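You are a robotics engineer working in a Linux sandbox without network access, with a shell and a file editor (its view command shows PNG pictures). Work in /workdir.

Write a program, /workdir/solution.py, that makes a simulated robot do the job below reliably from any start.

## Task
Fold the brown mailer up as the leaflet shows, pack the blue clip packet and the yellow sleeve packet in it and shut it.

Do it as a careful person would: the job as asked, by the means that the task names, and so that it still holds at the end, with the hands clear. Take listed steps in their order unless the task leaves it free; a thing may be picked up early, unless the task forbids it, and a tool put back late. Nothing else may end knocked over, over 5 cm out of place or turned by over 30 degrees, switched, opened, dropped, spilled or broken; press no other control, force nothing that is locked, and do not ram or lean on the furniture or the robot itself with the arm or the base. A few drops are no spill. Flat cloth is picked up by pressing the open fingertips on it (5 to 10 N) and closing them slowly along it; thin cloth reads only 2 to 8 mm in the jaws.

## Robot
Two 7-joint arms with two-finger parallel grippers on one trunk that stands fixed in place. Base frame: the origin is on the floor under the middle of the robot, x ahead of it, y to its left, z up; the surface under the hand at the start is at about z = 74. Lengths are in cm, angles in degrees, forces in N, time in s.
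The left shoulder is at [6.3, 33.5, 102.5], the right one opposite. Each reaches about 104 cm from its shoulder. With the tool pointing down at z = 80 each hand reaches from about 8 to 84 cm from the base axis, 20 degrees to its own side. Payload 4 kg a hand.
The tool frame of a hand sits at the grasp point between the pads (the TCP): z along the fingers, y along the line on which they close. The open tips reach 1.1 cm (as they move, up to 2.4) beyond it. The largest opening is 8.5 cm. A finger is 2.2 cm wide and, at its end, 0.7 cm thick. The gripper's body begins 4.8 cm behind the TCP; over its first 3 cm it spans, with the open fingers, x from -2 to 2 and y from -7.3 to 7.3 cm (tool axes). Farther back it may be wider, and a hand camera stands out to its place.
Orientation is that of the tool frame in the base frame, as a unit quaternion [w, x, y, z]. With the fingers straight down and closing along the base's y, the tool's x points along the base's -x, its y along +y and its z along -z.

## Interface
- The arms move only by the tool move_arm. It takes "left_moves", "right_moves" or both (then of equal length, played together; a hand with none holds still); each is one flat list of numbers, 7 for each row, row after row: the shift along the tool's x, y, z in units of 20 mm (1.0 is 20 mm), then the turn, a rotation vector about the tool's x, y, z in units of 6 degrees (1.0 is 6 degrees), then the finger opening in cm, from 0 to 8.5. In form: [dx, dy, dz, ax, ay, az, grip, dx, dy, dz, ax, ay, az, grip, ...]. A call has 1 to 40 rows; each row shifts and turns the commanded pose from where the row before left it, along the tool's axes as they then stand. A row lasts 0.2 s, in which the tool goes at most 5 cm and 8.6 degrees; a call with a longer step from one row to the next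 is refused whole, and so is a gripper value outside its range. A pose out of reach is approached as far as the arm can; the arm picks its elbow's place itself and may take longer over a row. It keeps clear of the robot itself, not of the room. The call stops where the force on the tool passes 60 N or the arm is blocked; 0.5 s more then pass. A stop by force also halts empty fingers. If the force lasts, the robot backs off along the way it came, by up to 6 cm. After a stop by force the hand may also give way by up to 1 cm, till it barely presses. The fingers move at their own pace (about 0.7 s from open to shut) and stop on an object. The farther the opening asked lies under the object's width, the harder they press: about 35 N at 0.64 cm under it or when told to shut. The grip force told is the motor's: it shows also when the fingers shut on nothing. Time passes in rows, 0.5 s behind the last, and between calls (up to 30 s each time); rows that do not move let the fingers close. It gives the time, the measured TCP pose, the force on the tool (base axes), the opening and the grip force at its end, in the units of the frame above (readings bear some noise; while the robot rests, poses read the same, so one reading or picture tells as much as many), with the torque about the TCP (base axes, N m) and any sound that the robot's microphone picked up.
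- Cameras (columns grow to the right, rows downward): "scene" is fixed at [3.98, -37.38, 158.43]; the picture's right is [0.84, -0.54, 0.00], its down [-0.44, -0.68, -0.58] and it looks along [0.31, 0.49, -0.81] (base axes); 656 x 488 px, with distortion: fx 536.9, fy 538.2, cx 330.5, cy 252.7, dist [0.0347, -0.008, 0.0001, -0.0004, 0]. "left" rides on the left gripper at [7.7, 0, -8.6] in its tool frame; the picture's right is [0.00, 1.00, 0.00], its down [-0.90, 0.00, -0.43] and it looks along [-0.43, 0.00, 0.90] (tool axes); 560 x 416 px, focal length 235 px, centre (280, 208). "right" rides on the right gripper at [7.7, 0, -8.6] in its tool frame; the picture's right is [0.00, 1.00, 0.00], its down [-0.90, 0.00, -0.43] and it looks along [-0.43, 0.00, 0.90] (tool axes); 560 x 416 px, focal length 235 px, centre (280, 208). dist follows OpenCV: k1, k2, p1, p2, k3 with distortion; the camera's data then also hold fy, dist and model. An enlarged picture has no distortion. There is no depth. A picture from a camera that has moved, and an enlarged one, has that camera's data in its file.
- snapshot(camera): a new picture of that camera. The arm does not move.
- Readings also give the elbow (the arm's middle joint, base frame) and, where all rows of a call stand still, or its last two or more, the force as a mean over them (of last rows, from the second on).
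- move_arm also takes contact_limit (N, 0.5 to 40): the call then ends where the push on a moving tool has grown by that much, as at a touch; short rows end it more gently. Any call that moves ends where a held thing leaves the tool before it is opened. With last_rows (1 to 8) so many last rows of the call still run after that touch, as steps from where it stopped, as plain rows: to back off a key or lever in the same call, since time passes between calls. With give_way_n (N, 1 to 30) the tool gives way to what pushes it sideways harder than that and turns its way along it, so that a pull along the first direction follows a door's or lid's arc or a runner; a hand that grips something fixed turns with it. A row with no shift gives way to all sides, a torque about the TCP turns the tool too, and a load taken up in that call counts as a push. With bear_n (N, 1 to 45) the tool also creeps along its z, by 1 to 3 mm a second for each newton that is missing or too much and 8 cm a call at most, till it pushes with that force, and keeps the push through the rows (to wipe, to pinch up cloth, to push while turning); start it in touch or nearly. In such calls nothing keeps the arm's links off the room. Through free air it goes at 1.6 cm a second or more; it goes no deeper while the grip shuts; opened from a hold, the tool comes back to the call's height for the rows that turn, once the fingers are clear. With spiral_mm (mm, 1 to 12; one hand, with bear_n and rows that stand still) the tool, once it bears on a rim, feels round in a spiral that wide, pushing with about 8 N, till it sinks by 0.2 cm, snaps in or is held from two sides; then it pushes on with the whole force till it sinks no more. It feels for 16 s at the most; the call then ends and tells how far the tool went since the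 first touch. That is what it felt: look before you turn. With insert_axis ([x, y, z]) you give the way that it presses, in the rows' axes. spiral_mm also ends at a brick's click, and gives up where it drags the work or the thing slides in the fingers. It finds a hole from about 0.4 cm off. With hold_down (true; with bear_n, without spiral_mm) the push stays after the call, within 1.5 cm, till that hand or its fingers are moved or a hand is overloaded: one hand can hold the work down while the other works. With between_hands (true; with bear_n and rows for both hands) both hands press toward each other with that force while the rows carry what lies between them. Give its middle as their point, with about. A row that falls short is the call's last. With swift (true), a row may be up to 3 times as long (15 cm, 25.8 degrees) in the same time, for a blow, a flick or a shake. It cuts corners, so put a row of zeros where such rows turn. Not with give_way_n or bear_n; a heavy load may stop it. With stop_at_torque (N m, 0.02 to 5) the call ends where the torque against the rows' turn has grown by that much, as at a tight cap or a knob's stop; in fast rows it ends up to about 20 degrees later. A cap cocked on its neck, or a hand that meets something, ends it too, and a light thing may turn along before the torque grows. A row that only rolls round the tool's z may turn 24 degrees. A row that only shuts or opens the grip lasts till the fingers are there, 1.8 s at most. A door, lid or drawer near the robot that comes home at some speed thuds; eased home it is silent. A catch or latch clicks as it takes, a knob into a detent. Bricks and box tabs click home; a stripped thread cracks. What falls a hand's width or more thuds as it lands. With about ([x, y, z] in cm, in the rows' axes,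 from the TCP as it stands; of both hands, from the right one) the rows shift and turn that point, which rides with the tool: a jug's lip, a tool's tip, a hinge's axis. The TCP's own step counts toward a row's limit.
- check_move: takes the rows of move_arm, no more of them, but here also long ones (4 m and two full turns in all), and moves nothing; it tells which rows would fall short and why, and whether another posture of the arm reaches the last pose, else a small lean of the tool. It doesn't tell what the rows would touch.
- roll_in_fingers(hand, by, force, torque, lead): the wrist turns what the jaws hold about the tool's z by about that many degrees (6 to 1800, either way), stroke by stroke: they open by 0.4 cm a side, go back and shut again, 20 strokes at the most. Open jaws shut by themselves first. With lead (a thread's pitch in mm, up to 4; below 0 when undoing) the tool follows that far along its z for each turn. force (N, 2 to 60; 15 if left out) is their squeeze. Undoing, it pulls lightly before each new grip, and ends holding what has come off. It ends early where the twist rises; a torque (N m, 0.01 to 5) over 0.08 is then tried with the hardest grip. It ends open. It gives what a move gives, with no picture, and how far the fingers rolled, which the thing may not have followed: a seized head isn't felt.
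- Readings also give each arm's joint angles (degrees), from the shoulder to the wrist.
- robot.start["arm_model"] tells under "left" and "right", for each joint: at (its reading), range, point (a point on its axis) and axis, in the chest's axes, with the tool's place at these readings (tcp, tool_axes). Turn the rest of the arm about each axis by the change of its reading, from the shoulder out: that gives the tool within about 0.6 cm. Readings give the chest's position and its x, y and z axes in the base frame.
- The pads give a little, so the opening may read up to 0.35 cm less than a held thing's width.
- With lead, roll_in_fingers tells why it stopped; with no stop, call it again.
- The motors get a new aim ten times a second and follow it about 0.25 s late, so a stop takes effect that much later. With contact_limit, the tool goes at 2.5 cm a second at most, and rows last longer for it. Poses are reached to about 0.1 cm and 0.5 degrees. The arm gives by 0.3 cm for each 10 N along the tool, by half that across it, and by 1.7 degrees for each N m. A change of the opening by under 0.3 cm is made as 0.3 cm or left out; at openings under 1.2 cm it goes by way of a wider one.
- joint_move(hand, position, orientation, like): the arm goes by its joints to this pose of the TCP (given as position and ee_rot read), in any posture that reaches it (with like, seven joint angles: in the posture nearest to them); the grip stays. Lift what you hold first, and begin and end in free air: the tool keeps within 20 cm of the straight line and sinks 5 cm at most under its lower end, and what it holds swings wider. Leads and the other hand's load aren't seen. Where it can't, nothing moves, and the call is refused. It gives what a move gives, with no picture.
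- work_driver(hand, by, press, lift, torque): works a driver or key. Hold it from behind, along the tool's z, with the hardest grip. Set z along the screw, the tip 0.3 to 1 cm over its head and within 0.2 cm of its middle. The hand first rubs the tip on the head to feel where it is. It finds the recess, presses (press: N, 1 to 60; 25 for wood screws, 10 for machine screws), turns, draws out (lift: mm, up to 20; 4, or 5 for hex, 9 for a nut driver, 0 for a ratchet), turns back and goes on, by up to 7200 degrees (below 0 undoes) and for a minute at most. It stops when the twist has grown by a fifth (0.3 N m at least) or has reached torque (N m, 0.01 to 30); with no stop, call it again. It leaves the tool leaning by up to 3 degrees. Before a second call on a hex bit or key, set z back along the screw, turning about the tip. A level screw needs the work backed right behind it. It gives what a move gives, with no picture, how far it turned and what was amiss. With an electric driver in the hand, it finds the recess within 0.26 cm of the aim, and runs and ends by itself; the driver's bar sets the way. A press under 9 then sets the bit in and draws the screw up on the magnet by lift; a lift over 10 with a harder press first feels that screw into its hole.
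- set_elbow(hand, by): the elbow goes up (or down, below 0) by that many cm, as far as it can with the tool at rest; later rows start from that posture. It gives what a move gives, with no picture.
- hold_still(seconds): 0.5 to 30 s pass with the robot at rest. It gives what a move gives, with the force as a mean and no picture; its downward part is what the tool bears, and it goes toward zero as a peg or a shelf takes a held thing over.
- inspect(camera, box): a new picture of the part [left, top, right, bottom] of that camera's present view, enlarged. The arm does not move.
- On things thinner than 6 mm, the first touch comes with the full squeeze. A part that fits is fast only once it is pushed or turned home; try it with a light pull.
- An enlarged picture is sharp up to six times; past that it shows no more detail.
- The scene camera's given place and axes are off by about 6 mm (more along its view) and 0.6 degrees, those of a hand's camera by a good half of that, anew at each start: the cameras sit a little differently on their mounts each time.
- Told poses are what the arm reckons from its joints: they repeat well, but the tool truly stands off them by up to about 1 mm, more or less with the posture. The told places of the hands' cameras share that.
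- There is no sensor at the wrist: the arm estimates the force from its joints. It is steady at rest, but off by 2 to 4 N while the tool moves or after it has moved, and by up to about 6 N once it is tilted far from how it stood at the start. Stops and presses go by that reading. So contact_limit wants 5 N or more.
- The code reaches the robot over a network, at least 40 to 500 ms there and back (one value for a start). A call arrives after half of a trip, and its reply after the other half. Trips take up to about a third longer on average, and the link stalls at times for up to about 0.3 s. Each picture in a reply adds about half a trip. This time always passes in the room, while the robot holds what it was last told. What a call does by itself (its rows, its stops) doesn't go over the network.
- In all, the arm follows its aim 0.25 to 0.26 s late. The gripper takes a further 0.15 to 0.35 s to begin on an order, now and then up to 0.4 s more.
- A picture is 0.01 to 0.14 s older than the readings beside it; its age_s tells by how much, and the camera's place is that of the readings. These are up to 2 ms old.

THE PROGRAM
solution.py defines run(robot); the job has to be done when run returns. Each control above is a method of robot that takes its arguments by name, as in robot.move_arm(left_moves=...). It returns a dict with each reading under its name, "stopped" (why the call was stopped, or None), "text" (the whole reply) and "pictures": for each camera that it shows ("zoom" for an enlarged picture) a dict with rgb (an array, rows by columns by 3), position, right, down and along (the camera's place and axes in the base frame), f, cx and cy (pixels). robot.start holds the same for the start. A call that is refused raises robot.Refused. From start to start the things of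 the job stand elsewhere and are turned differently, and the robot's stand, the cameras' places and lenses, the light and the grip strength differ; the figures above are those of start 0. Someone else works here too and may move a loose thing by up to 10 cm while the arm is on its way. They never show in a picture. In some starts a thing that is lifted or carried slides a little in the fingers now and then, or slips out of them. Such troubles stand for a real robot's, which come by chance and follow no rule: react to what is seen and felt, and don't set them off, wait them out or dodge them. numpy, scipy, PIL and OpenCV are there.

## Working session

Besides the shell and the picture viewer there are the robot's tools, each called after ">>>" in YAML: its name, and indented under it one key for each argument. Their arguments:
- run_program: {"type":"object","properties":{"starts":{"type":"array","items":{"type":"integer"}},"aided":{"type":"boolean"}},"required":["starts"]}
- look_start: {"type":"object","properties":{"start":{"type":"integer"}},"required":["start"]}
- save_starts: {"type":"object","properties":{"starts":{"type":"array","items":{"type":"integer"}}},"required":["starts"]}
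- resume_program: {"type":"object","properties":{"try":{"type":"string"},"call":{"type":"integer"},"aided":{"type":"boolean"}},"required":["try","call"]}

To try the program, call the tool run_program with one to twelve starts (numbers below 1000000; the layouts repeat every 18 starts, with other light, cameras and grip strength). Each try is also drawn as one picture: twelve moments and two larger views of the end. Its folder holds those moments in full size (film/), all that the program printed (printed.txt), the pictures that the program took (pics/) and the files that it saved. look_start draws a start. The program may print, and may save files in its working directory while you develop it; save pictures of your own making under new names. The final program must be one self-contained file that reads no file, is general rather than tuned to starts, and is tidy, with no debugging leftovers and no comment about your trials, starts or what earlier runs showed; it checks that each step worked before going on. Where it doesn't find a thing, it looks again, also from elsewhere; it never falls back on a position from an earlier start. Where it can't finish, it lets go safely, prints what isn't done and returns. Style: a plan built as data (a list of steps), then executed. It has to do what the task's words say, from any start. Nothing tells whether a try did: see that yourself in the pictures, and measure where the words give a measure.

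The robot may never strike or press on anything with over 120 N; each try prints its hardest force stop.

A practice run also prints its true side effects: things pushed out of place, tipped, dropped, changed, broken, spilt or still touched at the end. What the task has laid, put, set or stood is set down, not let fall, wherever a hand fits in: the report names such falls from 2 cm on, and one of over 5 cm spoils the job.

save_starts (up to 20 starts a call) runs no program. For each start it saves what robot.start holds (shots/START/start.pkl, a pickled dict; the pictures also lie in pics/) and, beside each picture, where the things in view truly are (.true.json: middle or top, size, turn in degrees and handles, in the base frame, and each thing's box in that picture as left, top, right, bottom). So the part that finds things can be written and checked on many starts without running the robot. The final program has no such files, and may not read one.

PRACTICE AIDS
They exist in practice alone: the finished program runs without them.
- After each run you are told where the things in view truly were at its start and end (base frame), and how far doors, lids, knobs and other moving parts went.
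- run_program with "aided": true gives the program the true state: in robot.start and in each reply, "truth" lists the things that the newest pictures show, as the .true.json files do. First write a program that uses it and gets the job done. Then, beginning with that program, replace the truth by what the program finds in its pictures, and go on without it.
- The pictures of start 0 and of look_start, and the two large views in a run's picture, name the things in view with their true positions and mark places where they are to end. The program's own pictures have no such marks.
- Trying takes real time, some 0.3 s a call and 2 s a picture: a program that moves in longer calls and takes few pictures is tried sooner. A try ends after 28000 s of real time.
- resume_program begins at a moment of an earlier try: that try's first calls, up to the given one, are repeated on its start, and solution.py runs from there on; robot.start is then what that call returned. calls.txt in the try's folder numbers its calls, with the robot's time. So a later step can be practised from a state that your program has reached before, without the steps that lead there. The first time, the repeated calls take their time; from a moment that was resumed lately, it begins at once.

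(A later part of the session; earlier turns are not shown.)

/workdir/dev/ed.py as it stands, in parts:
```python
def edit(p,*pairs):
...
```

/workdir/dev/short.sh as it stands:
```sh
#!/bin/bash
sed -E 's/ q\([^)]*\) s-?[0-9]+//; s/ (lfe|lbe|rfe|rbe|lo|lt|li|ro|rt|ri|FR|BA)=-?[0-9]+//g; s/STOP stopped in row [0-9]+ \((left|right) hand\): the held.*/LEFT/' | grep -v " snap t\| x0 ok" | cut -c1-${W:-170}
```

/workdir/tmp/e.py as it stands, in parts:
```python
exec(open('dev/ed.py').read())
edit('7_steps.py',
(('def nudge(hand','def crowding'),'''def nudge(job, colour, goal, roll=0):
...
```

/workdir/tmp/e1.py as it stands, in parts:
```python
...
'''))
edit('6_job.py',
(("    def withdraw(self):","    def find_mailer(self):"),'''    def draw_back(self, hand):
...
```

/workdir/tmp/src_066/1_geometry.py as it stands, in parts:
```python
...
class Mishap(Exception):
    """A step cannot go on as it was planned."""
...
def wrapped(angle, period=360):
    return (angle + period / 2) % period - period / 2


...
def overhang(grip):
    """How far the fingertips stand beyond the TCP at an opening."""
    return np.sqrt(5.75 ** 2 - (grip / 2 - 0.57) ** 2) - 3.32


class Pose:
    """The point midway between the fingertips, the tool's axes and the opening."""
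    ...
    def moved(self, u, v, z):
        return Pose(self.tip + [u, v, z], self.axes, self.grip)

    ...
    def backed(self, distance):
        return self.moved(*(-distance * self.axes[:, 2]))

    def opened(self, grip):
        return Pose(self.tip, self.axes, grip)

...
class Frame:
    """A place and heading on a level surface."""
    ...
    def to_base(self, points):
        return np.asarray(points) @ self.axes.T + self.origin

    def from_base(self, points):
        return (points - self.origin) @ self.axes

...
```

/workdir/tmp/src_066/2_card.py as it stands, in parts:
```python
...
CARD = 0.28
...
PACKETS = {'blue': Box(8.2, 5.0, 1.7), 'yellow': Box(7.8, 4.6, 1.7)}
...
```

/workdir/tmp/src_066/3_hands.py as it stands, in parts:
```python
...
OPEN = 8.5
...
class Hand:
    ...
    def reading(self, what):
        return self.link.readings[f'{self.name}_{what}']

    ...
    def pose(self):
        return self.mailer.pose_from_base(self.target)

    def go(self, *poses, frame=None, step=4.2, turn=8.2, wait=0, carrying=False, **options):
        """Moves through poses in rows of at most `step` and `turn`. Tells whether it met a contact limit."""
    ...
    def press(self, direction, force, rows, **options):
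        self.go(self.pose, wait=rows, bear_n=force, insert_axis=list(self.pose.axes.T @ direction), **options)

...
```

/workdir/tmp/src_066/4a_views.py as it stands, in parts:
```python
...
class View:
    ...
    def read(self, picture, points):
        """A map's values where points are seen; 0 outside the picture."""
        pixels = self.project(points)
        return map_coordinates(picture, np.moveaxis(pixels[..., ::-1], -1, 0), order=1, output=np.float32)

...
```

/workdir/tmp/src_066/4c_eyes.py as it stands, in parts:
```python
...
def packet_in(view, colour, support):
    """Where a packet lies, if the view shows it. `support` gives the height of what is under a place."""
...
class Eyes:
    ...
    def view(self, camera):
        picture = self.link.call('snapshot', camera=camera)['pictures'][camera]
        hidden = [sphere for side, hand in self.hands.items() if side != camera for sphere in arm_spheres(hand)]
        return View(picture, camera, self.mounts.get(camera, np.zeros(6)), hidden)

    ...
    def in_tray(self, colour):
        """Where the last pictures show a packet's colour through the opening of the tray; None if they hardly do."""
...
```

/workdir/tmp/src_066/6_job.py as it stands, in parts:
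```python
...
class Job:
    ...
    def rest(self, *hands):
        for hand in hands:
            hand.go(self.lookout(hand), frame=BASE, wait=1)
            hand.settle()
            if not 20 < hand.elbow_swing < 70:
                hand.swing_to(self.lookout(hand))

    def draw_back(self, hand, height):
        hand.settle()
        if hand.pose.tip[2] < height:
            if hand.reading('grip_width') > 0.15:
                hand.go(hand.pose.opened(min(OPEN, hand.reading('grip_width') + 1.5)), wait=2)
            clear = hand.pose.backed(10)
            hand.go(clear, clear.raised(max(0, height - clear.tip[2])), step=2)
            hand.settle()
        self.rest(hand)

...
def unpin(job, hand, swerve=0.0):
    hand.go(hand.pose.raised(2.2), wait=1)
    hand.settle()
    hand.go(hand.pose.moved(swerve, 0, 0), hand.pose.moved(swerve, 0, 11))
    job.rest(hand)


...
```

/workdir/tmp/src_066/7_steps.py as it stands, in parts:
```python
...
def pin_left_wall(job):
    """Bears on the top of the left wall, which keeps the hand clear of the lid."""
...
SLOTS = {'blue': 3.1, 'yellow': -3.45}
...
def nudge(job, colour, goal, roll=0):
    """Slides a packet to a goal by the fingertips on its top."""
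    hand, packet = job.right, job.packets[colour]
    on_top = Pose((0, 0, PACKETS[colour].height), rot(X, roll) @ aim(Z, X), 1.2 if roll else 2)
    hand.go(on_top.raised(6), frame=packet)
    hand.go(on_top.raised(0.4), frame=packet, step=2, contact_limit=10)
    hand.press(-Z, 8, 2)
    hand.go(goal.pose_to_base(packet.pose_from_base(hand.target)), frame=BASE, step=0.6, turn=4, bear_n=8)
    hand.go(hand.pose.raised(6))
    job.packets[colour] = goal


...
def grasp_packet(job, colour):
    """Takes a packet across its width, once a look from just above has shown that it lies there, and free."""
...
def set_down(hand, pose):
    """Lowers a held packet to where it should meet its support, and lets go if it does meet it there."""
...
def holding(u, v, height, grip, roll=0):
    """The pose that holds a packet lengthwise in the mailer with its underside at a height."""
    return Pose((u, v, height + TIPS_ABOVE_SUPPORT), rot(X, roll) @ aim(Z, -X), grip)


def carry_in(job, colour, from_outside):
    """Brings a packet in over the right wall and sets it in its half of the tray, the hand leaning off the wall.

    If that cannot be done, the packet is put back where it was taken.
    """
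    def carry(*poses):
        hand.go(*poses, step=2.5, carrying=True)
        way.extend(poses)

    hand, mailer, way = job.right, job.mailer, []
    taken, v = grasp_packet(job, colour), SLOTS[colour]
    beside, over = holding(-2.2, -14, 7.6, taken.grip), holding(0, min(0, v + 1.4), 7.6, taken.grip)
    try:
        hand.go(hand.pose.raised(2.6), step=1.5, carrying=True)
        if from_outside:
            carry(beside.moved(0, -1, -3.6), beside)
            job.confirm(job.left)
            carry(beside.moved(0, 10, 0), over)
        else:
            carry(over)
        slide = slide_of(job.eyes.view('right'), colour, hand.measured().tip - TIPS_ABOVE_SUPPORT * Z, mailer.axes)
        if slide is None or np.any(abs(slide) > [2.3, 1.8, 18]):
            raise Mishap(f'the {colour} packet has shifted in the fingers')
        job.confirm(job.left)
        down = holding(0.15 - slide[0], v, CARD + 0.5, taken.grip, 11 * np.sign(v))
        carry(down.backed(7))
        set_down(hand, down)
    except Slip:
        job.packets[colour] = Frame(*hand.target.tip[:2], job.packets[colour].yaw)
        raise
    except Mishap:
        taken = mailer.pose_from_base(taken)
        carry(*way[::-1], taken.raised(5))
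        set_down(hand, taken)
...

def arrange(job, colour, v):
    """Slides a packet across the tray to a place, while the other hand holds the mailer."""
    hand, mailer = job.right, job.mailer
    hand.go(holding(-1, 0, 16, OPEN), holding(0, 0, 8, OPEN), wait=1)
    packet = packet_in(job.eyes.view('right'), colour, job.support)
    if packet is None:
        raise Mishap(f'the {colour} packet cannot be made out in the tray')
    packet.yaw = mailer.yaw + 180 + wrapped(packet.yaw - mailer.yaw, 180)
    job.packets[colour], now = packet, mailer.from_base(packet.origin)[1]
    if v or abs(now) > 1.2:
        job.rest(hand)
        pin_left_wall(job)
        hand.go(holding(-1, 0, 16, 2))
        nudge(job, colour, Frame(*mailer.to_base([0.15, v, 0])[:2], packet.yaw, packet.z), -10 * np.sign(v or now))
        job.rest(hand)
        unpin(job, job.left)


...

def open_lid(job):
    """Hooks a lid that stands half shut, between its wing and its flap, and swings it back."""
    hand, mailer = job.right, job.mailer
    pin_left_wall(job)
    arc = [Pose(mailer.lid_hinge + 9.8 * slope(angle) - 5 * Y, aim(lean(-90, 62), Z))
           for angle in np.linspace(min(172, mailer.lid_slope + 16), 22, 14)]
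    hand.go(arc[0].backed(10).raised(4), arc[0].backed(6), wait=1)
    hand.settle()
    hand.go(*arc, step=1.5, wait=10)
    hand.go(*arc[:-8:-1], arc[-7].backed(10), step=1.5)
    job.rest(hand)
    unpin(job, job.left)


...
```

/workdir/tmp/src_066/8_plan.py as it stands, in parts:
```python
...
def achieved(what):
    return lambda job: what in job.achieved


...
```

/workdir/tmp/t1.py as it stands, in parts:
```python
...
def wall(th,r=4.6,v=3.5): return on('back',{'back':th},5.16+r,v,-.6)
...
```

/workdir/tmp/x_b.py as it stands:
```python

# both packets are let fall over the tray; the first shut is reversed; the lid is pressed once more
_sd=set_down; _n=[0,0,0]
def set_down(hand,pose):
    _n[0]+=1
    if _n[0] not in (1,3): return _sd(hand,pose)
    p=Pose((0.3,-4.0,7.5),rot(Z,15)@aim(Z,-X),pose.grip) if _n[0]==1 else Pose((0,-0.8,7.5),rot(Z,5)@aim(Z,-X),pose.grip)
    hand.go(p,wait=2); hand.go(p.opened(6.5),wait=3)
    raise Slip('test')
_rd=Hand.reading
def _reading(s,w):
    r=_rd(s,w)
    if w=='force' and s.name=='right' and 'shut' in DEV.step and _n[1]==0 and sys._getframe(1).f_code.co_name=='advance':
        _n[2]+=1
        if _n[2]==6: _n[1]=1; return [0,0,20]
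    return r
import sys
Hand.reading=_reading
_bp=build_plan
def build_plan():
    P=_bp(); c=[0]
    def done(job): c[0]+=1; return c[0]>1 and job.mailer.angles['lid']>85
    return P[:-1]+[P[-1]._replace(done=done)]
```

```bash
cd /workdir && cat runs/066*/log.txt | dev/short.sh | sed -n 91,112p | cut -c1-190; grep -n "While drawing" -B6 -A6 runs/066*/log.txt | cut -c1-220
```

```text
360 move t737 l3 (0.09,9.13,5.94) F(-1,-2,32) w7.3/16 M(0.1,-0.0)y0 LI=-40 FL=53 lw=99 rw=100 b(0.1,2.9,1.2)y0t0 y(0.0,-2.4,1.2)y-1t0
~ @361 check True 0.1s d(0.0,0.0,0.0) q1.00 err(-0.05,0.07,-0.45) 
362 move t740 Hl(9.11,5.94)33 r5 (-1.02,-0.03,16.35) F(2,1,1) w2.0/0 M(0.1,-0.0)y0 LI=-40 FL=53 lw=99 rw=100 b(0.1,2.9,1.1)y0t0 y(0.0,-2.4,1.1)y-1t0
363 move t741 Hl(9.11,5.93)34 r3 (-0.05,-2.38,8.04) F(-1,0,2) w1.2/0 M(0.1,-0.0)y0 LI=-40 lw=99 rw=100 b(0.1,2.9,1.1)y0t0 y(0.0,-2.4,1.1)y-1t0
364 move t744 Hl(9.11,5.93)34 r3 (-0.00,-2.40,2.31) F(-0,-1,2) w1.2/0 M(0.1,-0.0)y0 LI=-40 lw=99 b(0.1,2.9,1.1)y0t0 y(0.0,-2.4,1.1)y-1t0
365 move t745 Hl(9.11,5.93)33 r3 (-0.02,-2.37,2.16) F(-0,-1,6) w1.1/0 M(0.1,-0.0)y0 LI=-40 lw=99 b(0.1,2.9,1.1)y0t0 y(0.0,-2.4,1.1)y-1t0
366 move t746 Hl(9.11,5.93)33 r2 (-0.10,-3.16,2.17) F(-1,2,7) w1.2/1 M(0.1,-0.0)y0 LI=-40 lw=99 b(0.1,2.9,1.1)y0t0 y(0.1,-3.2,1.1)y0t0
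367 move t748 Hl(9.11,5.93)34 r2 (-0.05,-3.50,7.77) F(0,-1,-1) w1.2/0 M(0.1,-0.0)y0 LI=-40 lw=99 rw=100 b(0.1,2.9,1.1)y0t0 y(0.1,-3.2,1.1)y0t0
368 move t750 Hl(9.08,5.93)33 r7 (2.42,-17.49,26.55) F(3,-3,-1) w8.5/0 M(0.1,-0.0)y0 LI=-40 FL=53 lw=99 rw=100 b(0.1,2.9,1.1)y0t0 y(0.1,-3.2,1.1)y0t0
369 move t751 l2 (0.04,9.09,6.66) F(1,-1,0) w6.9/0 M(0.1,-0.0)y0 LI=-40 FL=53 lw=99 rw=100 b(0.1,2.9,1.1)y0t0 y(0.1,-3.2,1.1)y0t0 LEFT
370 move t752 l1 (0.02,9.11,8.10) F(1,-0,-0) w6.9/0 M(0.1,-0.0)y0 LI=-40 FL=53 lw=99 rw=100 b(0.1,2.9,1.1)y0t0 y(0.1,-3.2,1.1)y0t0
371 move t753 l4 (0.11,9.13,19.04) F(1,1,-0) w6.9/0 M(0.1,-0.0)y0 LI=-40 FL=53 lw=99 rw=100 b(0.1,2.9,1.1)y0t0 y(0.1,-3.2,1.1)y0t0
372 move t757 l13 (-2.07,16.38,25.50) F(-0,-1,1) w8.5/0 M(0.1,-0.0)y0 LI=-40 FL=53 lw=99 rw=100 b(0.1,2.9,1.1)y0t0 y(0.1,-3.2,1.1)y0t0
373 move t758 r2 (2.35,-17.28,26.77) F(3,-4,-2) w8.5/0 M(0.1,-0.0)y0 LI=-40 FL=53 lw=99 rw=100 b(0.1,2.9,1.1)y0t0 y(0.1,-3.2,1.1)y0t0
~ @375 track True 1.5s d(-0.0,-0.1,-0.0) q1.00 err(-0.10,-0.00,-0.14) 
~ tray yellow u[-4.02  3.94] v[-5.73 -0.29]
= 14 pack the yellow packet @334 x2 ok t758 (42.2,20.5,5.8) LI=-39 FL=52 lw=101 rw=100
## 15 shut the lid @375
~ tray blue u[-4.09  4.22] v[-0.01  5.43]
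~ tray yellow u[-4.02  3.94] v[-5.73 -0.29]
# try 1 shut the lid at (42.2,20.5,5.8) LI=-39 FL=52 lw=101 rw=100
376 move t764 l15 (-0.08,9.21,7.67) F(1,-1,0) w7.1/0 M(0.1,0.0)y0 LI=-40 FL=53 lw=99 rw=100
161-385 move t782 Hl(9.16,5.78)36 r2 (-1.73,-0.49,9.75) F(-3,-0,3) w3.8/1 q(78,49,15) s8 M(0.2,-0.1)y0 FR=90 BA=90 LI=53 FL=109 lfe=90 lw=99 lo=90 lt=94 li=85 rw=100 rt=92 ri=87
162-386 move t783 Hl(9.16,5.78)36 r2 (-2.06,-0.51,8.65) F(-2,-1,3) w3.9/2 q(82,44,8) s5 M(0.2,-0.1)y0 FR=90 BA=90 LI=61 FL=110 lfe=90 lw=99 lo=90 lt=94 li=85 rw=100 rt=92 ri=87
163-387 move t791 Hl(9.15,5.76)34 r35 (5.12,-12.11,26.04) F(1,-1,1) w4.6/0 q(80,54,50) s18 M(0.2,-0.1)y0 FR=90 BA=90 LI=22 FL=63 lfe=90 lw=99 lo=90 lt=94 li=85 rw=100 rt=92 ri=88
164-! Could not shut the lid this time: the lid has caught on a wall
165-388 move t794 Hl(9.15,5.76)34 r12 (2.36,-17.30,26.80) F(4,-3,-0) w8.5/0 q(95,43,138) s46 M(0.2,-0.1)y0 FR=90 BA=90 LI=22 FL=63 lfe=90 lw=99 lo=90 lt=94 li=85 rw=100 rt=92 ri=88
166-389 move t795 l3 (0.24,9.12,5.57) F(-0,1,4) w8.7/1 q(124,26,-81) s14 M(0.2,-0.1)y0 FR=90 BA=90 LI=22 FL=63 lfe=90 lw=99 lo=90 lt=94 li=85 rw=100 rt=92 ri=88 STOP stopped in row 3 (left hand): the force on the tool pa
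167:! While drawing back: the left hand stopped: stopped in row 3 (left hand): the force on the tool passed its limit at 60 N (the readings are from after the stop); the commanded pose is now the measured one
168-390 move t796 l3 (0.23,9.12,5.58) F(-0,1,4) w8.7/1 q(124,25,-81) s14 M(0.2,-0.1)y0 FR=90 BA=90 LI=22 FL=63 lfe=90 lw=99 lo=90 lt=94 li=85 rw=100 rt=92 ri=88
169-391 move t799 l9 (0.16,12.02,21.87) F(1,1,1) w8.5/0 q(110,59,-78) s7 M(0.2,-0.1)y0 FR=90 BA=90 LI=22 FL=63 lfe=90 lw=99 lo=90 lt=94 li=85 rw=100 ro=90 rt=92
170-392 move t802 l13 (-2.20,16.28,25.58) F(0,-1,0) w8.5/0 q(114,67,40) s13 M(0.2,-0.1)y0 LI=22 FL=63 lfe=90 lw=99 lo=90 lt=94 li=85 rbe=89 rw=100 ro=90 rt=92 ri=88
171-393 join t805 l0 (-2.17,16.35,25.57) F(1,-1,0) w8.5/0 q(113,58,7) s46
172-394 snap t805
173-395 snap t805
```

```bash
cd /workdir && python3 - <<'EOF'
exec(open('dev/ed.py').read())
edit('6_job.py',
("""                hand.go(hand.pose.opened(min(OPEN, hand.reading('grip_width') + 1.5)), wait=2)
""","""                wider = min(OPEN, hand.reading('grip_width') + 1.5)
                hand.go(hand.pose.opened(wider).backed(overhang(hand.pose.grip) - overhang(wider)), wait=2)
"""))
edit('7_steps.py',
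("""def carry_in(job, colour, from_outside):
    \"\"\"Brings a packet in over the right wall and sets it in its half of the tray, the hand leaning off the wall.
""","""def in_slot(colour, grip):
    \"\"\"The pose that sets a packet down in its half of the tray, with the hand leaning off the wall.\"\"\"
    return holding(0.15, SLOTS[colour], CARD + 0.5, grip, 11 * np.sign(SLOTS[colour]))


def carry_in(job, colour, from_outside):
    \"\"\"Brings a packet in over the right wall and sets it in its half of the tray.
"""),
("""    taken, v = grasp_packet(job, colour), SLOTS[colour]
    beside, over = holding(-2.2, -14, 7.6, taken.grip), holding(0, min(0, v + 1.4), 7.6, taken.grip)
""","""    taken = grasp_packet(job, colour)
    beside, over = holding(-2.2, -14, 7.6, taken.grip), holding(0, min(0, SLOTS[colour] + 1.4), 7.6, taken.grip)
"""),
("""        down = holding(0.15 - slide[0], v, CARD + 0.5, taken.grip, 11 * np.sign(v))
""","""        down = in_slot(colour, taken.grip).moved(-slide[0], 0, 0)
"""),
(("def arrange(job, colour, v):","def open_lid(job):"),
'''def look_into_tray(job, colour):
    """Where in the tray a packet lies, seen from just above it."""
    job.right.go(holding(-1, 0, 16, OPEN), holding(0, 0, 8, OPEN), wait=1)
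    packet = packet_in(job.eyes.view('right'), colour, job.support)
    if packet is None:
        raise Mishap(f'the {colour} packet cannot be made out in the tray')
    packet.yaw = job.mailer.yaw + 180 + wrapped(packet.yaw - job.mailer.yaw, 180)
    job.packets[colour] = packet
    return job.mailer.from_base(packet.origin)


def arrange(job, colour, v):
    """Slides a packet across the tray to a place, while the other hand holds the mailer."""
    hand, mailer, now = job.right, job.mailer, look_into_tray(job, colour)[1]
    if v or abs(now) > 1.2:
        goal = mailer.to_base([0.15, v + 0.3 * np.sign(v - now), CARD])
        job.rest(hand)
        pin_left_wall(job)
        hand.go(holding(-1, 0, 16, 2))
        nudge(job, colour, Frame(*goal[:2], mailer.yaw + 180, goal[2]), -10 * np.sign(v or now))
        job.rest(hand)
        unpin(job, job.left)


def reseat(job, colour):
    """Takes a packet up in its half of the tray, where the fingers just fit, and sets it down squarely."""
    hand, width = job.right, PACKETS[colour].width
    (u, v, _), down = look_into_tray(job, colour), in_slot(colour, width - 0.6)
    around = Pose((u, v, down.tip[2] - 0.2), down.axes, width + 1.1)
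    hand.go(around.backed(7), wait=3)
    if hand.go(around, step=1.5, contact_limit=8):
        raise Mishap(f'the fingers do not fit round the {colour} packet')
    hand.go(around.opened(down.grip), wait=4)
    hand.go(down.backed(3), step=1.5, wait=2, carrying=True)
    set_down(hand, down)


def pack(job, colour):
    """A packet that lies amiss in the tray is taken up again: from its middle, unless the other one is there."""
    job.achieved.discard(colour)
    if job.eyes.in_tray(colour) is None:
        carry_in(job, colour, from_outside=True)
    elif job.achieved & set(PACKETS):
        arrange(job, colour, SLOTS[colour])
        job.achieved.add(colour)
        reseat(job, colour)
    else:
        arrange(job, colour, 0)
        carry_in(job, colour, from_outside=False)
    job.achieved.add(colour)
    job.rest(job.right)


'''),
("np.linspace(min(172, mailer.lid_slope + 16), 22, 14)","np.linspace(min(172, mailer.lid_slope + 16), 28, 14)"),
)
EOF
./build.py from=63/64:13 exp=tmp/x_b.py
```

```text
resume 063_start64 call 280
```

>>> resume_program:
  try: "063_start64"
  call: 280
  aided: true

```text
start 64: the program ran to its end; ended at 973 s after 182 calls; force stops 0; side effects: sleeve packet was dropped, not set down; yellow sleeve packet was let fall 6 cm into its place; picture: runs/067_start64/film.png
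truly, at the start (base frame, cm): brown mailer middle [39.0, 18.7, 74.1], turned -91.0 degrees; blue clip packet middle [45.9, -17.6, 76.2], turned -109.0 degrees; brown mailer inside top [39.4, 18.6, 74.3], turned -91.0 degrees; yellow sleeve packet middle [37.4, -14.7, 76.2], turned -109.0 degrees; brown mailer left lid wing middle [55.2, 28.3, 74.1], turned to 0.0 degrees (shut 90.0, open 0.0); brown mailer left back ear middle [47.1, 29.3, 74.1], turned to 0.0 degrees (shut 90.0, open 0.0); spares work board middle [40.7, -15.8, 74.7], turned -109.0 degrees; brown mailer left wall top middle [39.2, 33.7, 74.1], turned to -0.0 degrees (shut 90.0, open 0.0); brown mailer left inner wall middle [39.3, 36.9, 74.1], turned to -0.0 degrees (shut 90.0, open 0.0); brown mailer left outer wall middle [39.2, 30.5, 74.1], turned to -0.0 degrees (shut 90.0, open 0.0); brown mailer lid middle [55.1, 18.4, 74.1], turned to -0.0 degrees (shut 90.0, open 0.0); brown mailer back wall middle [47.2, 18.5, 74.1], turned to -0.0 degrees (shut 90.0, open 0.0); brown mailer tuck flap middle [62.6, 18.3, 74.1], turned to -0.0 degrees (shut 90.0, open 0.0); brown mailer right inner wall middle [38.8, 0.4, 74.1], turned to -0.0 degrees (shut 90.0, open 0.0); brown mailer left front ear middle [31.2, 29.5, 74.1], turned to -0.0 degrees (shut 90.0, open 0.0); brown mailer right wall top middle [38.8, 3.6, 74.1], turned to -0.0 degrees (shut 90.0, open 0.0)
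truly, at the end (base frame, cm): brown mailer left wall top middle [42.0, 28.7, 80.0], turned to 94.1 degrees (shut 90.0, open 0.0); brown mailer right wall top middle [44.7, 11.9, 80.0], turned to 90.9 degrees (shut 90.0, open 0.0); brown mailer left outer wall middle [42.0, 29.0, 77.1], turned to 89.6 degrees (shut 90.0, open 0.0); brown mailer left lid wing middle [42.3, 27.6, 77.7], turned to 99.1 degrees (shut 90.0, open 0.0); brown mailer left inner wall middle [42.1, 28.3, 77.1], turned to 85.2 degrees (shut 90.0, open 0.0); brown mailer right outer wall middle [44.8, 11.6, 77.1], turned to 89.5 degrees (shut 90.0, open 0.0); brown mailer right lid wing middle [44.7, 13.1, 77.7], turned to 99.9 degrees (shut 90.0, open 0.0); brown mailer right inner wall middle [44.7, 12.3, 77.2], turned to 88.4 degrees (shut 90.0, open 0.0); brown mailer right front ear middle [41.8, 11.4, 77.0], turned to 89.4 degrees (shut 90.0, open 0.0); brown mailer lid middle [43.4, 20.3, 79.8], turned to 91.5 degrees (shut 90.0, open 0.0); brown mailer front wall middle [38.3, 19.5, 77.1], turned to 89.4 degrees (shut 90.0, open 0.0); brown mailer tuck flap middle [38.6, 19.5, 77.0], turned to 88.1 degrees (shut 90.0, open 0.0); brown mailer back wall middle [48.4, 21.1, 77.1], turned to 91.0 degrees (shut 90.0, open 0.0); mailer leaflet middle [75.7, 7.6, 87.3], turned -96.0 degrees; spares work board middle [40.7, -15.8, 74.7], turned -109.0 degrees
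truly, parts that move: brown mailer left lid wing turns from 90 (shut) to 0 (open) degrees: 0 at the start, 0 to 99.2 on the way, 99.1 at the end; brown mailer left back ear turns from 90 (shut) to 0 (open) degrees: 0 at the start, 0 to 0 on the way, 0 at the end; brown mailer left wall top turns from 90 (shut) to 0 (open) degrees: -0 at the start, -0 to 94.3 on the way, 94.1 at the end; brown mailer left inner wall turns from 90 (shut) to 0 (open) degrees: -0 at the start, -0 to 85.3 on the way, 85.2 at the end; brown mailer left outer wall turns from 90 (shut) to 0 (open) degrees: -0 at the start, -0 to 90.4 on the way, 89.6 at the end; brown mailer lid turns from 90 (shut) to 0 (open) degrees: -0 at the start, -74.9 to 91.5 on the way, 91.5 at the end; brown mailer back wall turns from 90 (shut) to 0 (open) degrees: -0 at the start, -0 to 91.3 on the way, 91 at the end; brown mailer tuck flap turns from 90 (shut) to 0 (open) degrees: -0 at the start, -0 to 115.8 on the way, 88.1 at the end
Could not pack the blue packet this time: test
Could not pack the yellow packet this time: test
Could not pack the yellow packet this time: the fingers do not fit round the yellow packet
Could not shut the lid this time: the lid has caught on a wall
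The mailer is folded, packed and shut.
```

```bash
cd /workdir; cat runs/067*/log.txt | dev/short.sh | awk '/try 2 pack the yellow/,/## 15/' | sed 's/ M([^ ]*//; s/LI=-40//; s/FL=53//; s/lw=99//; s/rw=100//' | cut -c1-170; grep -n "STOP" runs/067*/log.txt | cut -c1-120
```

```text
# try 2 pack the yellow packet at (42.2,20.3,6.0) LI=-39  lw=101 
~ tray yellow u[-4.51  4.17] v[-5.45  0.57]
354 move t731 r8 (-0.04,0.05,8.29) F(1,-1,-1) w8.4/0    b(0.1,2.8,1.1)y0t0 y(0.0,-2.4,2.0)y7t23
~ yellow (42.9,17.8,13.3,74.3) true [42.5, 17.9, 76.0] 13.0 t23
356 move t734 r8 (2.32,-17.20,26.71) F(3,-3,-1) w8.4/0     b(0.1,2.8,1.1)y0t0 y(0.0,-2.4,2.0)y7t23
357 move t738 l15 (-0.05,9.15,7.61) F(1,-0,0) w7.1/0     b(0.1,2.8,1.1)y0t0 y(0.0,-2.4,2.0)y7t23
~ @358 check True 0.1s d(0.0,0.1,-0.2) q0.99 err(-0.08,0.11,-0.38) 
359 move t739 l1 (-0.03,9.21,6.40) F(-0,-0,-0) w7.1/0     b(0.1,2.7,1.1)y0t0 y(0.0,-2.5,2.0)y7t23
360 move t741 l3 (-0.03,9.10,5.89) F(-4,1,33) w7.1/15     b(0.1,2.7,1.1)y0t0 y(0.0,-2.5,2.0)y7t23
~ @361 check True 0.1s d(-0.0,-0.0,0.0) q0.98 err(-0.11,0.10,-0.32) 
362 move t744 Hl(9.20,5.90)34 r5 (-1.12,-0.02,16.37) F(1,-1,1) w2.0/0     b(0.1,2.7,1.1)y0t0 y(0.1,-2.5,2.0)y7t23
363 move t746 Hl(9.21,5.89)33 r3 (0.27,-2.56,8.02) F(-0,-1,1) w1.2/0    b(0.1,2.7,1.2)y0t0 y(-0.0,-2.5,2.0)y7t23
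364 move t749 Hl(9.21,5.88)37 r3 (0.24,-2.54,3.37) F(-1,-1,1) w1.2/0    b(0.1,2.7,1.2)y0t0 y(0.3,-2.6,1.2)y0t0 STOP stopped in row 3 (right
365 move t751 Hl(9.14,5.87)34 r3 (0.26,-2.53,2.65) F(-0,-0,1) w1.2/0    b(0.1,2.7,1.1)y0t0 y(0.3,-2.6,1.1)y0t0
366 move t752 Hl(9.20,5.89)34 r3 (0.06,-3.77,2.18) F(-2,2,4) w1.2/1    b(0.1,2.7,1.1)y0t0 y(0.3,-2.6,1.1)y0t0
367 move t754 Hl(9.19,5.89)35 r2 (0.01,-3.88,8.06) F(-1,-0,1) w1.2/0    b(0.1,2.7,1.1)y0t0 y(0.3,-2.6,1.1)y0t0
368 move t756 Hl(9.16,5.89)35 r7 (2.40,-17.40,26.65) F(3,-3,-2) w8.5/0     b(0.1,2.7,1.1)y0t0 y(0.3,-2.6,1.1)y0t0
369 move t757 l2 (0.08,9.17,6.56) F(-0,-1,-1) w6.8/0     b(0.1,2.7,1.1)y0t0 y(0.3,-2.6,1.1)y0t0 LEFT
370 move t758 l1 (-0.04,9.14,8.11) F(1,-1,1) w7.1/0     b(0.1,2.7,1.1)y0t0 y(0.3,-2.6,1.1)y0t0
371 move t759 l4 (0.01,9.11,19.12) F(1,-0,1) w7.1/0     b(0.1,2.7,1.1)y0t0 y(0.3,-2.6,1.1)y0t0
372 move t762 l13 (-2.05,16.33,25.59) F(2,-0,1) w8.5/0     b(0.1,2.7,1.1)y0t0 y(0.3,-2.6,1.1)y0t0
373 move t766 r8 (-0.08,0.06,8.44) F(-0,-1,1) w8.5/0    b(0.1,2.7,1.1)y0t0 y(0.3,-2.6,1.1)y0t0
~ yellow (42.9,17.9,4.0,74.3) true [42.7, 17.8, 75.1] 6.0 t0
375 move t768 r5 (0.39,-1.11,7.94) F(-2,-1,-0) w5.7/0    b(0.1,2.7,1.1)y0t0 y(0.3,-2.6,1.1)y0t0
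376 move t771 r5 (0.48,-2.05,2.57) F(-2,-1,2) w5.7/0    b(0.2,2.6,1.1)y0t0 y(0.2,-2.7,1.1)y0t0 STOP stopped in row 5 (right hand): the forc
! Could not pack the yellow packet this time: the fingers do not fit round the yellow packet
377 move t772 l2 (-2.17,16.34,25.60) F(1,-1,1) w8.5/0 Hr(-2.07,2.57)3    b(0.2,2.6,1.1)y0t0 y(0.2,-2.7,1.1)y0t0
378 move t774 r3 (0.41,-2.06,2.93) F(-1,-1,1) w7.4/0    b(0.2,2.6,1.1)y0t0 y(0.2,-2.7,1.1)y0t0
379 move t780 r10 (0.50,0.01,21.83) F(-1,-1,0) w7.4/0     b(0.2,2.6,1.1)y0t0 y(0.2,-2.7,1.1)y0t0
380 move t783 r7 (2.14,-17.43,27.21) F(3,-3,-1) w8.5/0     b(0.2,2.6,1.1)y0t0 y(0.2,-2.7,1.1)y0t0
381 join t786 r0 (2.30,-17.28,26.85) F(3,-3,-1) w8.5/0
~ @383 track True 1.8s d(0.1,-0.1,-0.1) q0.99 err(-0.10,0.04,-0.23) 
~ tray yellow u[-3.92  4.05] v[-5.58 -0.09]
= 14 pack the yellow packet @334 x2 ok t786 (42.3,20.3,5.7) LI=-39  lw=101 
## 15 shut the lid @383
50:315 move t661 l2 (-0.05,9.19,6.80) F(1,-1,-1) w7.8/0 q(123,28,-89) s16 M(0.1,-0.1)y0 FR=90 BA=90 LI=-40 FL=53 lw=99 l
67:329 move t685 r5 (0.15,2.97,0.99) F(0,-1,1) w5.0/38 q(64,54,113) s35 M(0.1,0.1)y-0 FR=90 BA=90 LI=-40 lw=99 lo=90 lt=
124:364 move t749 Hl(9.21,5.88)37 r3 (0.24,-2.54,3.37) F(-1,-1,1) w1.2/0 q(47,81,120) s32 M(0.1,-0.1)y0 FR=90 BA=90 LI=-
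129:369 move t757 l2 (0.08,9.17,6.56) F(-0,-1,-1) w6.8/0 q(123,28,-84) s14 M(0.2,-0.1)y0 FR=90 BA=90 LI=-40 FL=53 lw=99 
137:376 move t771 r5 (0.48,-2.05,2.57) F(-2,-1,2) w5.7/0 q(44,82,115) s30 M(0.2,-0.2)y0 FR=90 BA=90 LI=-40 lw=99 lo=90 l
177:398 move t829 l9 (0.02,10.37,8.91) F(1,-1,1) w8.5/0 q(122,32,-81) s13 M(0.2,-0.0)y0 FR=90 BA=90 LI=22 FL=62 lfe=89 l
196:413 move t867 l2 (-0.02,9.10,6.40) F(1,-1,2) w6.8/0 q(122,29,-90) s17 M(0.8,-0.1)y5 FR=90 BA=91 LI=-30 FL=68 lw=99 l
235:439 move t925 l2 (-0.01,9.12,6.42) F(1,-1,0) w6.8/0 q(123,28,-87) s14 M(0.2,-0.2)y-0 FR=89 BA=91 LI=92 FL=88 lw=99 l
259:457 move t966 l2 (0.01,9.12,6.58) F(1,-1,0) w6.8/0 q(123,27,-87) s14 M(0.2,-0.1)y-0 FR=89 BA=91 LI=92 FL=88 lw=99 lo
```

```bash
cd /workdir && python3 - <<'EOF'
exec(open('dev/ed.py').read())
edit('7_steps.py',
("""    hand.press(-Z, 8, 2)
""","""    hand.press(-Z, 8, 7)
"""),
(("def look_into_tray(job, colour):","def open_lid(job):"),
'''def arrange(job, colour, v, leeway):
    """Slides a packet across the tray, with the other hand holding the mailer, until it is seen near a place."""
    hand, mailer = job.right, job.mailer
    for _ in range(4):
        hand.go(holding(-1, 0, 16, OPEN), holding(0, 0, 8, OPEN), wait=1)
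        packet = packet_in(job.eyes.view('right'), colour, job.support)
        if packet is None:
            raise Mishap(f'the {colour} packet cannot be made out in the tray')
        packet.yaw = mailer.yaw + 180 + wrapped(packet.yaw - mailer.yaw, 180)
        job.packets[colour], now = packet, mailer.from_base(packet.origin)[1]
        if abs(now - v) < leeway:
            return
        goal = mailer.to_base([0.15, v + 0.3 * np.sign(v - now), CARD])
        job.rest(hand)
        pin_left_wall(job)
        hand.go(holding(-1, 0, 16, 2))
        nudge(job, colour, Frame(*goal[:2], mailer.yaw + 180, goal[2]), -10 * np.sign(v or now))
        job.rest(hand)
        unpin(job, job.left)
    raise Mishap(f'the {colour} packet does not slide into place')


def reseat(job, colour):
    """Takes a packet up in its half of the tray, where the fingers just fit, and sets it down squarely."""
    hand, width = job.right, PACKETS[colour].width
    (u, v, _), down = job.mailer.from_base(job.packets[colour].origin), in_slot(colour, width - 0.6)
    around = Pose((u, v, down.tip[2] - 0.2), down.axes, width + 1.1)
    hand.go(around.backed(7), wait=3)
    if hand.go(around, step=1.5, contact_limit=8):
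        raise Mishap(f'the fingers do not fit round the {colour} packet')
    hand.go(around.opened(down.grip), wait=4)
    hand.go(down.backed(3), step=1.5, wait=2, carrying=True)
    set_down(hand, down)


def pack(job, colour):
    """A packet that lies amiss in the tray is taken up again: from its middle, unless the other one is there."""
    job.achieved.discard(colour)
    if job.eyes.in_tray(colour) is None:
        carry_in(job, colour, from_outside=True)
    elif job.achieved & set(PACKETS):
        job.achieved.add(colour)
        arrange(job, colour, 1.12 * SLOTS[colour], leeway=0.4)
        reseat(job, colour)
    else:
        arrange(job, colour, 0, leeway=1.2)
        carry_in(job, colour, from_outside=False)
    job.achieved.add(colour)
    job.rest(job.right)


'''),
)
EOF
./build.py from=63/64:13 exp=tmp/x_b.py until=15; cat runs/067*/log.txt | dev/short.sh | awk '/try 1 open the lid/,/= \+ open/' | cut -c1-150
```

```text
resume 063_start64 call 280
# try 1 open the lid again at (42.4,20.2,5.5) LI=21 FL=63 lw=98 rw=99
404 move t845 l15 (-0.04,9.18,7.63) F(0,-1,-0) w7.0/0 M(0.2,0.0)y0 LI=22 FL=62 lw=99 rw=100
~ @405 check True 0.1s d(0.0,0.1,-0.3) q0.99 err(-0.08,0.08,-0.36) 
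406 move t847 l1 (-0.00,9.18,6.31) F(1,-1,1) w7.0/0 M(0.1,-0.0)y1 LI=22 FL=62 lw=99 rw=100
407 move t849 l3 (0.06,9.14,5.89) F(-2,1,30) w7.4/12 M(0.1,-0.1)y1 LI=22 FL=62 lw=99 rw=100
~ @408 check True 0.1s d(0.0,0.0,-0.1) q1.00 err(-0.07,0.10,-0.46) 
409 move t853 Hl(9.17,5.84)34 r15 (-0.89,-10.21,16.58) F(4,-4,-2) w0.0/29 M(0.1,-0.1)y1 LI=22 FL=62 lw=99 rw=100
410 move t859 Hl(9.42,5.79)36 r27 (14.63,-5.89,10.93) F(8,-14,2) w0.0/28 M(0.8,-0.1)y5t4 LI=-75 FL=116 lw=99 rw=104
411 move t862 Hl(9.16,5.80)35 r14 (7.88,-13.94,20.21) F(4,-5,-3) w0.0/28 M(0.8,-0.1)y5 LI=-30 FL=68 lw=99 rw=100
412 move t866 Hl(9.15,5.79)35 r13 (2.22,-17.31,26.84) F(2,-4,-1) w8.5/0 M(0.8,-0.1)y5 LI=-30 FL=68 lw=99 rw=100
413 move t867 l2 (-0.02,9.10,6.40) F(1,-1,2) w6.8/0 M(0.8,-0.1)y5 LI=-30 FL=68 lw=99 rw=100 LEFT
414 move t868 l1 (-0.01,9.14,8.07) F(-0,1,-0) w7.1/0 M(0.8,-0.1)y5 LI=-30 FL=68 lw=99 rw=100
415 move t869 l4 (0.01,9.13,19.04) F(-0,1,-0) w7.1/0 M(0.8,-0.1)y5 LI=-30 FL=68 lw=99 rw=100
416 move t873 l13 (-2.05,16.42,25.47) F(0,-1,1) w8.5/0 M(0.8,-0.1)y5 LI=-30 FL=68 lw=99 rw=100
~ @418 track True 3.5s d(0.7,-0.1,4.3) q1.00 err(-0.07,0.01,-0.22) 
= + open the lid again @403 x1 ok t873 (43.1,20.3,9.4) LI=-30 FL=68 lw=101 rw=101
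```

>>> resume_program:
  try: "063_start64"
  call: 280
  aided: true

```text
start 64: the program ran to its end; ended at 961 s after 203 calls; force stops 0; side effects: yellow sleeve packet was let fall 5 cm into its place; picture: runs/068_start64/film.png
truly, at the start (base frame, cm): brown mailer middle [39.0, 18.7, 74.1], turned -91.0 degrees; blue clip packet middle [45.9, -17.6, 76.2], turned -109.0 degrees; brown mailer inside top [39.4, 18.6, 74.3], turned -91.0 degrees; yellow sleeve packet middle [37.4, -14.7, 76.2], turned -109.0 degrees; brown mailer left lid wing middle [55.2, 28.3, 74.1], turned to 0.0 degrees (shut 90.0, open 0.0); brown mailer left back ear middle [47.1, 29.3, 74.1], turned to 0.0 degrees (shut 90.0, open 0.0); spares work board middle [40.7, -15.8, 74.7], turned -109.0 degrees; brown mailer left wall top middle [39.2, 33.7, 74.1], turned to -0.0 degrees (shut 90.0, open 0.0); brown mailer left inner wall middle [39.3, 36.9, 74.1], turned to -0.0 degrees (shut 90.0, open 0.0); brown mailer left outer wall middle [39.2, 30.5, 74.1], turned to -0.0 degrees (shut 90.0, open 0.0); brown mailer lid middle [55.1, 18.4, 74.1], turned to -0.0 degrees (shut 90.0, open 0.0); brown mailer back wall middle [47.2, 18.5, 74.1], turned to -0.0 degrees (shut 90.0, open 0.0); brown mailer tuck flap middle [62.6, 18.3, 74.1], turned to -0.0 degrees (shut 90.0, open 0.0); brown mailer right inner wall middle [38.8, 0.4, 74.1], turned to -0.0 degrees (shut 90.0, open 0.0); brown mailer left front ear middle [31.2, 29.5, 74.1], turned to -0.0 degrees (shut 90.0, open 0.0); brown mailer right wall top middle [38.8, 3.6, 74.1], turned to -0.0 degrees (shut 90.0, open 0.0)
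truly, at the end (base frame, cm): brown mailer middle [42.3, 20.5, 74.1], turned -85.0 degrees; blue clip packet middle [41.9, 24.3, 75.1], turned 6.0 degrees; brown mailer inside top [42.7, 20.5, 74.3], turned -85.0 degrees; yellow sleeve packet middle [41.9, 17.2, 75.1], turned 6.0 degrees; brown mailer right lid wing middle [49.7, 13.8, 85.3], turned to 99.9 degrees (shut 90.0, open 0.0); brown mailer left lid wing middle [48.4, 28.4, 85.3], turned to 99.1 degrees (shut 90.0, open 0.0); brown mailer left wall top middle [41.6, 29.0, 80.0], turned to 94.2 degrees (shut 90.0, open 0.0); brown mailer tuck flap middle [53.2, 21.5, 90.3], turned to 52.9 degrees (shut 90.0, open 0.0); brown mailer right wall top middle [43.1, 12.0, 80.0], turned to 91.9 degrees (shut 90.0, open 0.0); brown mailer left outer wall middle [41.5, 29.3, 77.1], turned to 89.5 degrees (shut 90.0, open 0.0); brown mailer left inner wall middle [41.6, 28.6, 77.1], turned to 85.1 degrees (shut 90.0, open 0.0); brown mailer lid middle [50.6, 21.2, 83.9], turned to -39.7 degrees (shut 90.0, open 0.0); brown mailer right outer wall middle [43.2, 11.7, 77.1], turned to 89.5 degrees (shut 90.0, open 0.0); brown mailer right back ear middle [46.0, 12.3, 77.0], turned to 89.4 degrees (shut 90.0, open 0.0); brown mailer right inner wall middle [43.1, 12.4, 77.2], turned to 87.4 degrees (shut 90.0, open 0.0); brown mailer front wall middle [37.2, 20.0, 77.1], turned to 89.7 degrees (shut 90.0, open 0.0)
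truly, parts that move: brown mailer left lid wing turns from 90 (shut) to 0 (open) degrees: 0 at the start, 0 to 99.2 on the way, 99.1 at the end; brown mailer left back ear turns from 90 (shut) to 0 (open) degrees: 0 at the start, 0 to 0 on the way, 0 at the end; brown mailer left wall top turns from 90 (shut) to 0 (open) degrees: -0 at the start, -0 to 94.3 on the way, 94.2 at the end; brown mailer left inner wall turns from 90 (shut) to 0 (open) degrees: -0 at the start, -0 to 85.2 on the way, 85.1 at the end; brown mailer left outer wall turns from 90 (shut) to 0 (open) degrees: -0 at the start, -0 to 90.4 on the way, 89.5 at the end; brown mailer lid turns from 90 (shut) to 0 (open) degrees: -0 at the start, -39.8 to -0 on the way, -39.7 at the end; brown mailer back wall turns from 90 (shut) to 0 (open) degrees: -0 at the start, -0 to 90.1 on the way, 90.1 at the end; brown mailer tuck flap turns from 90 (shut) to 0 (open) degrees: -0 at the start, -0 to 53 on the way, 52.9 at the end
Could not pack the blue packet this time: test
Could not pack the yellow packet this time: test
Could not pack the yellow packet this time: the fingers do not fit round the yellow packet
Not done: pack the yellow packet
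```

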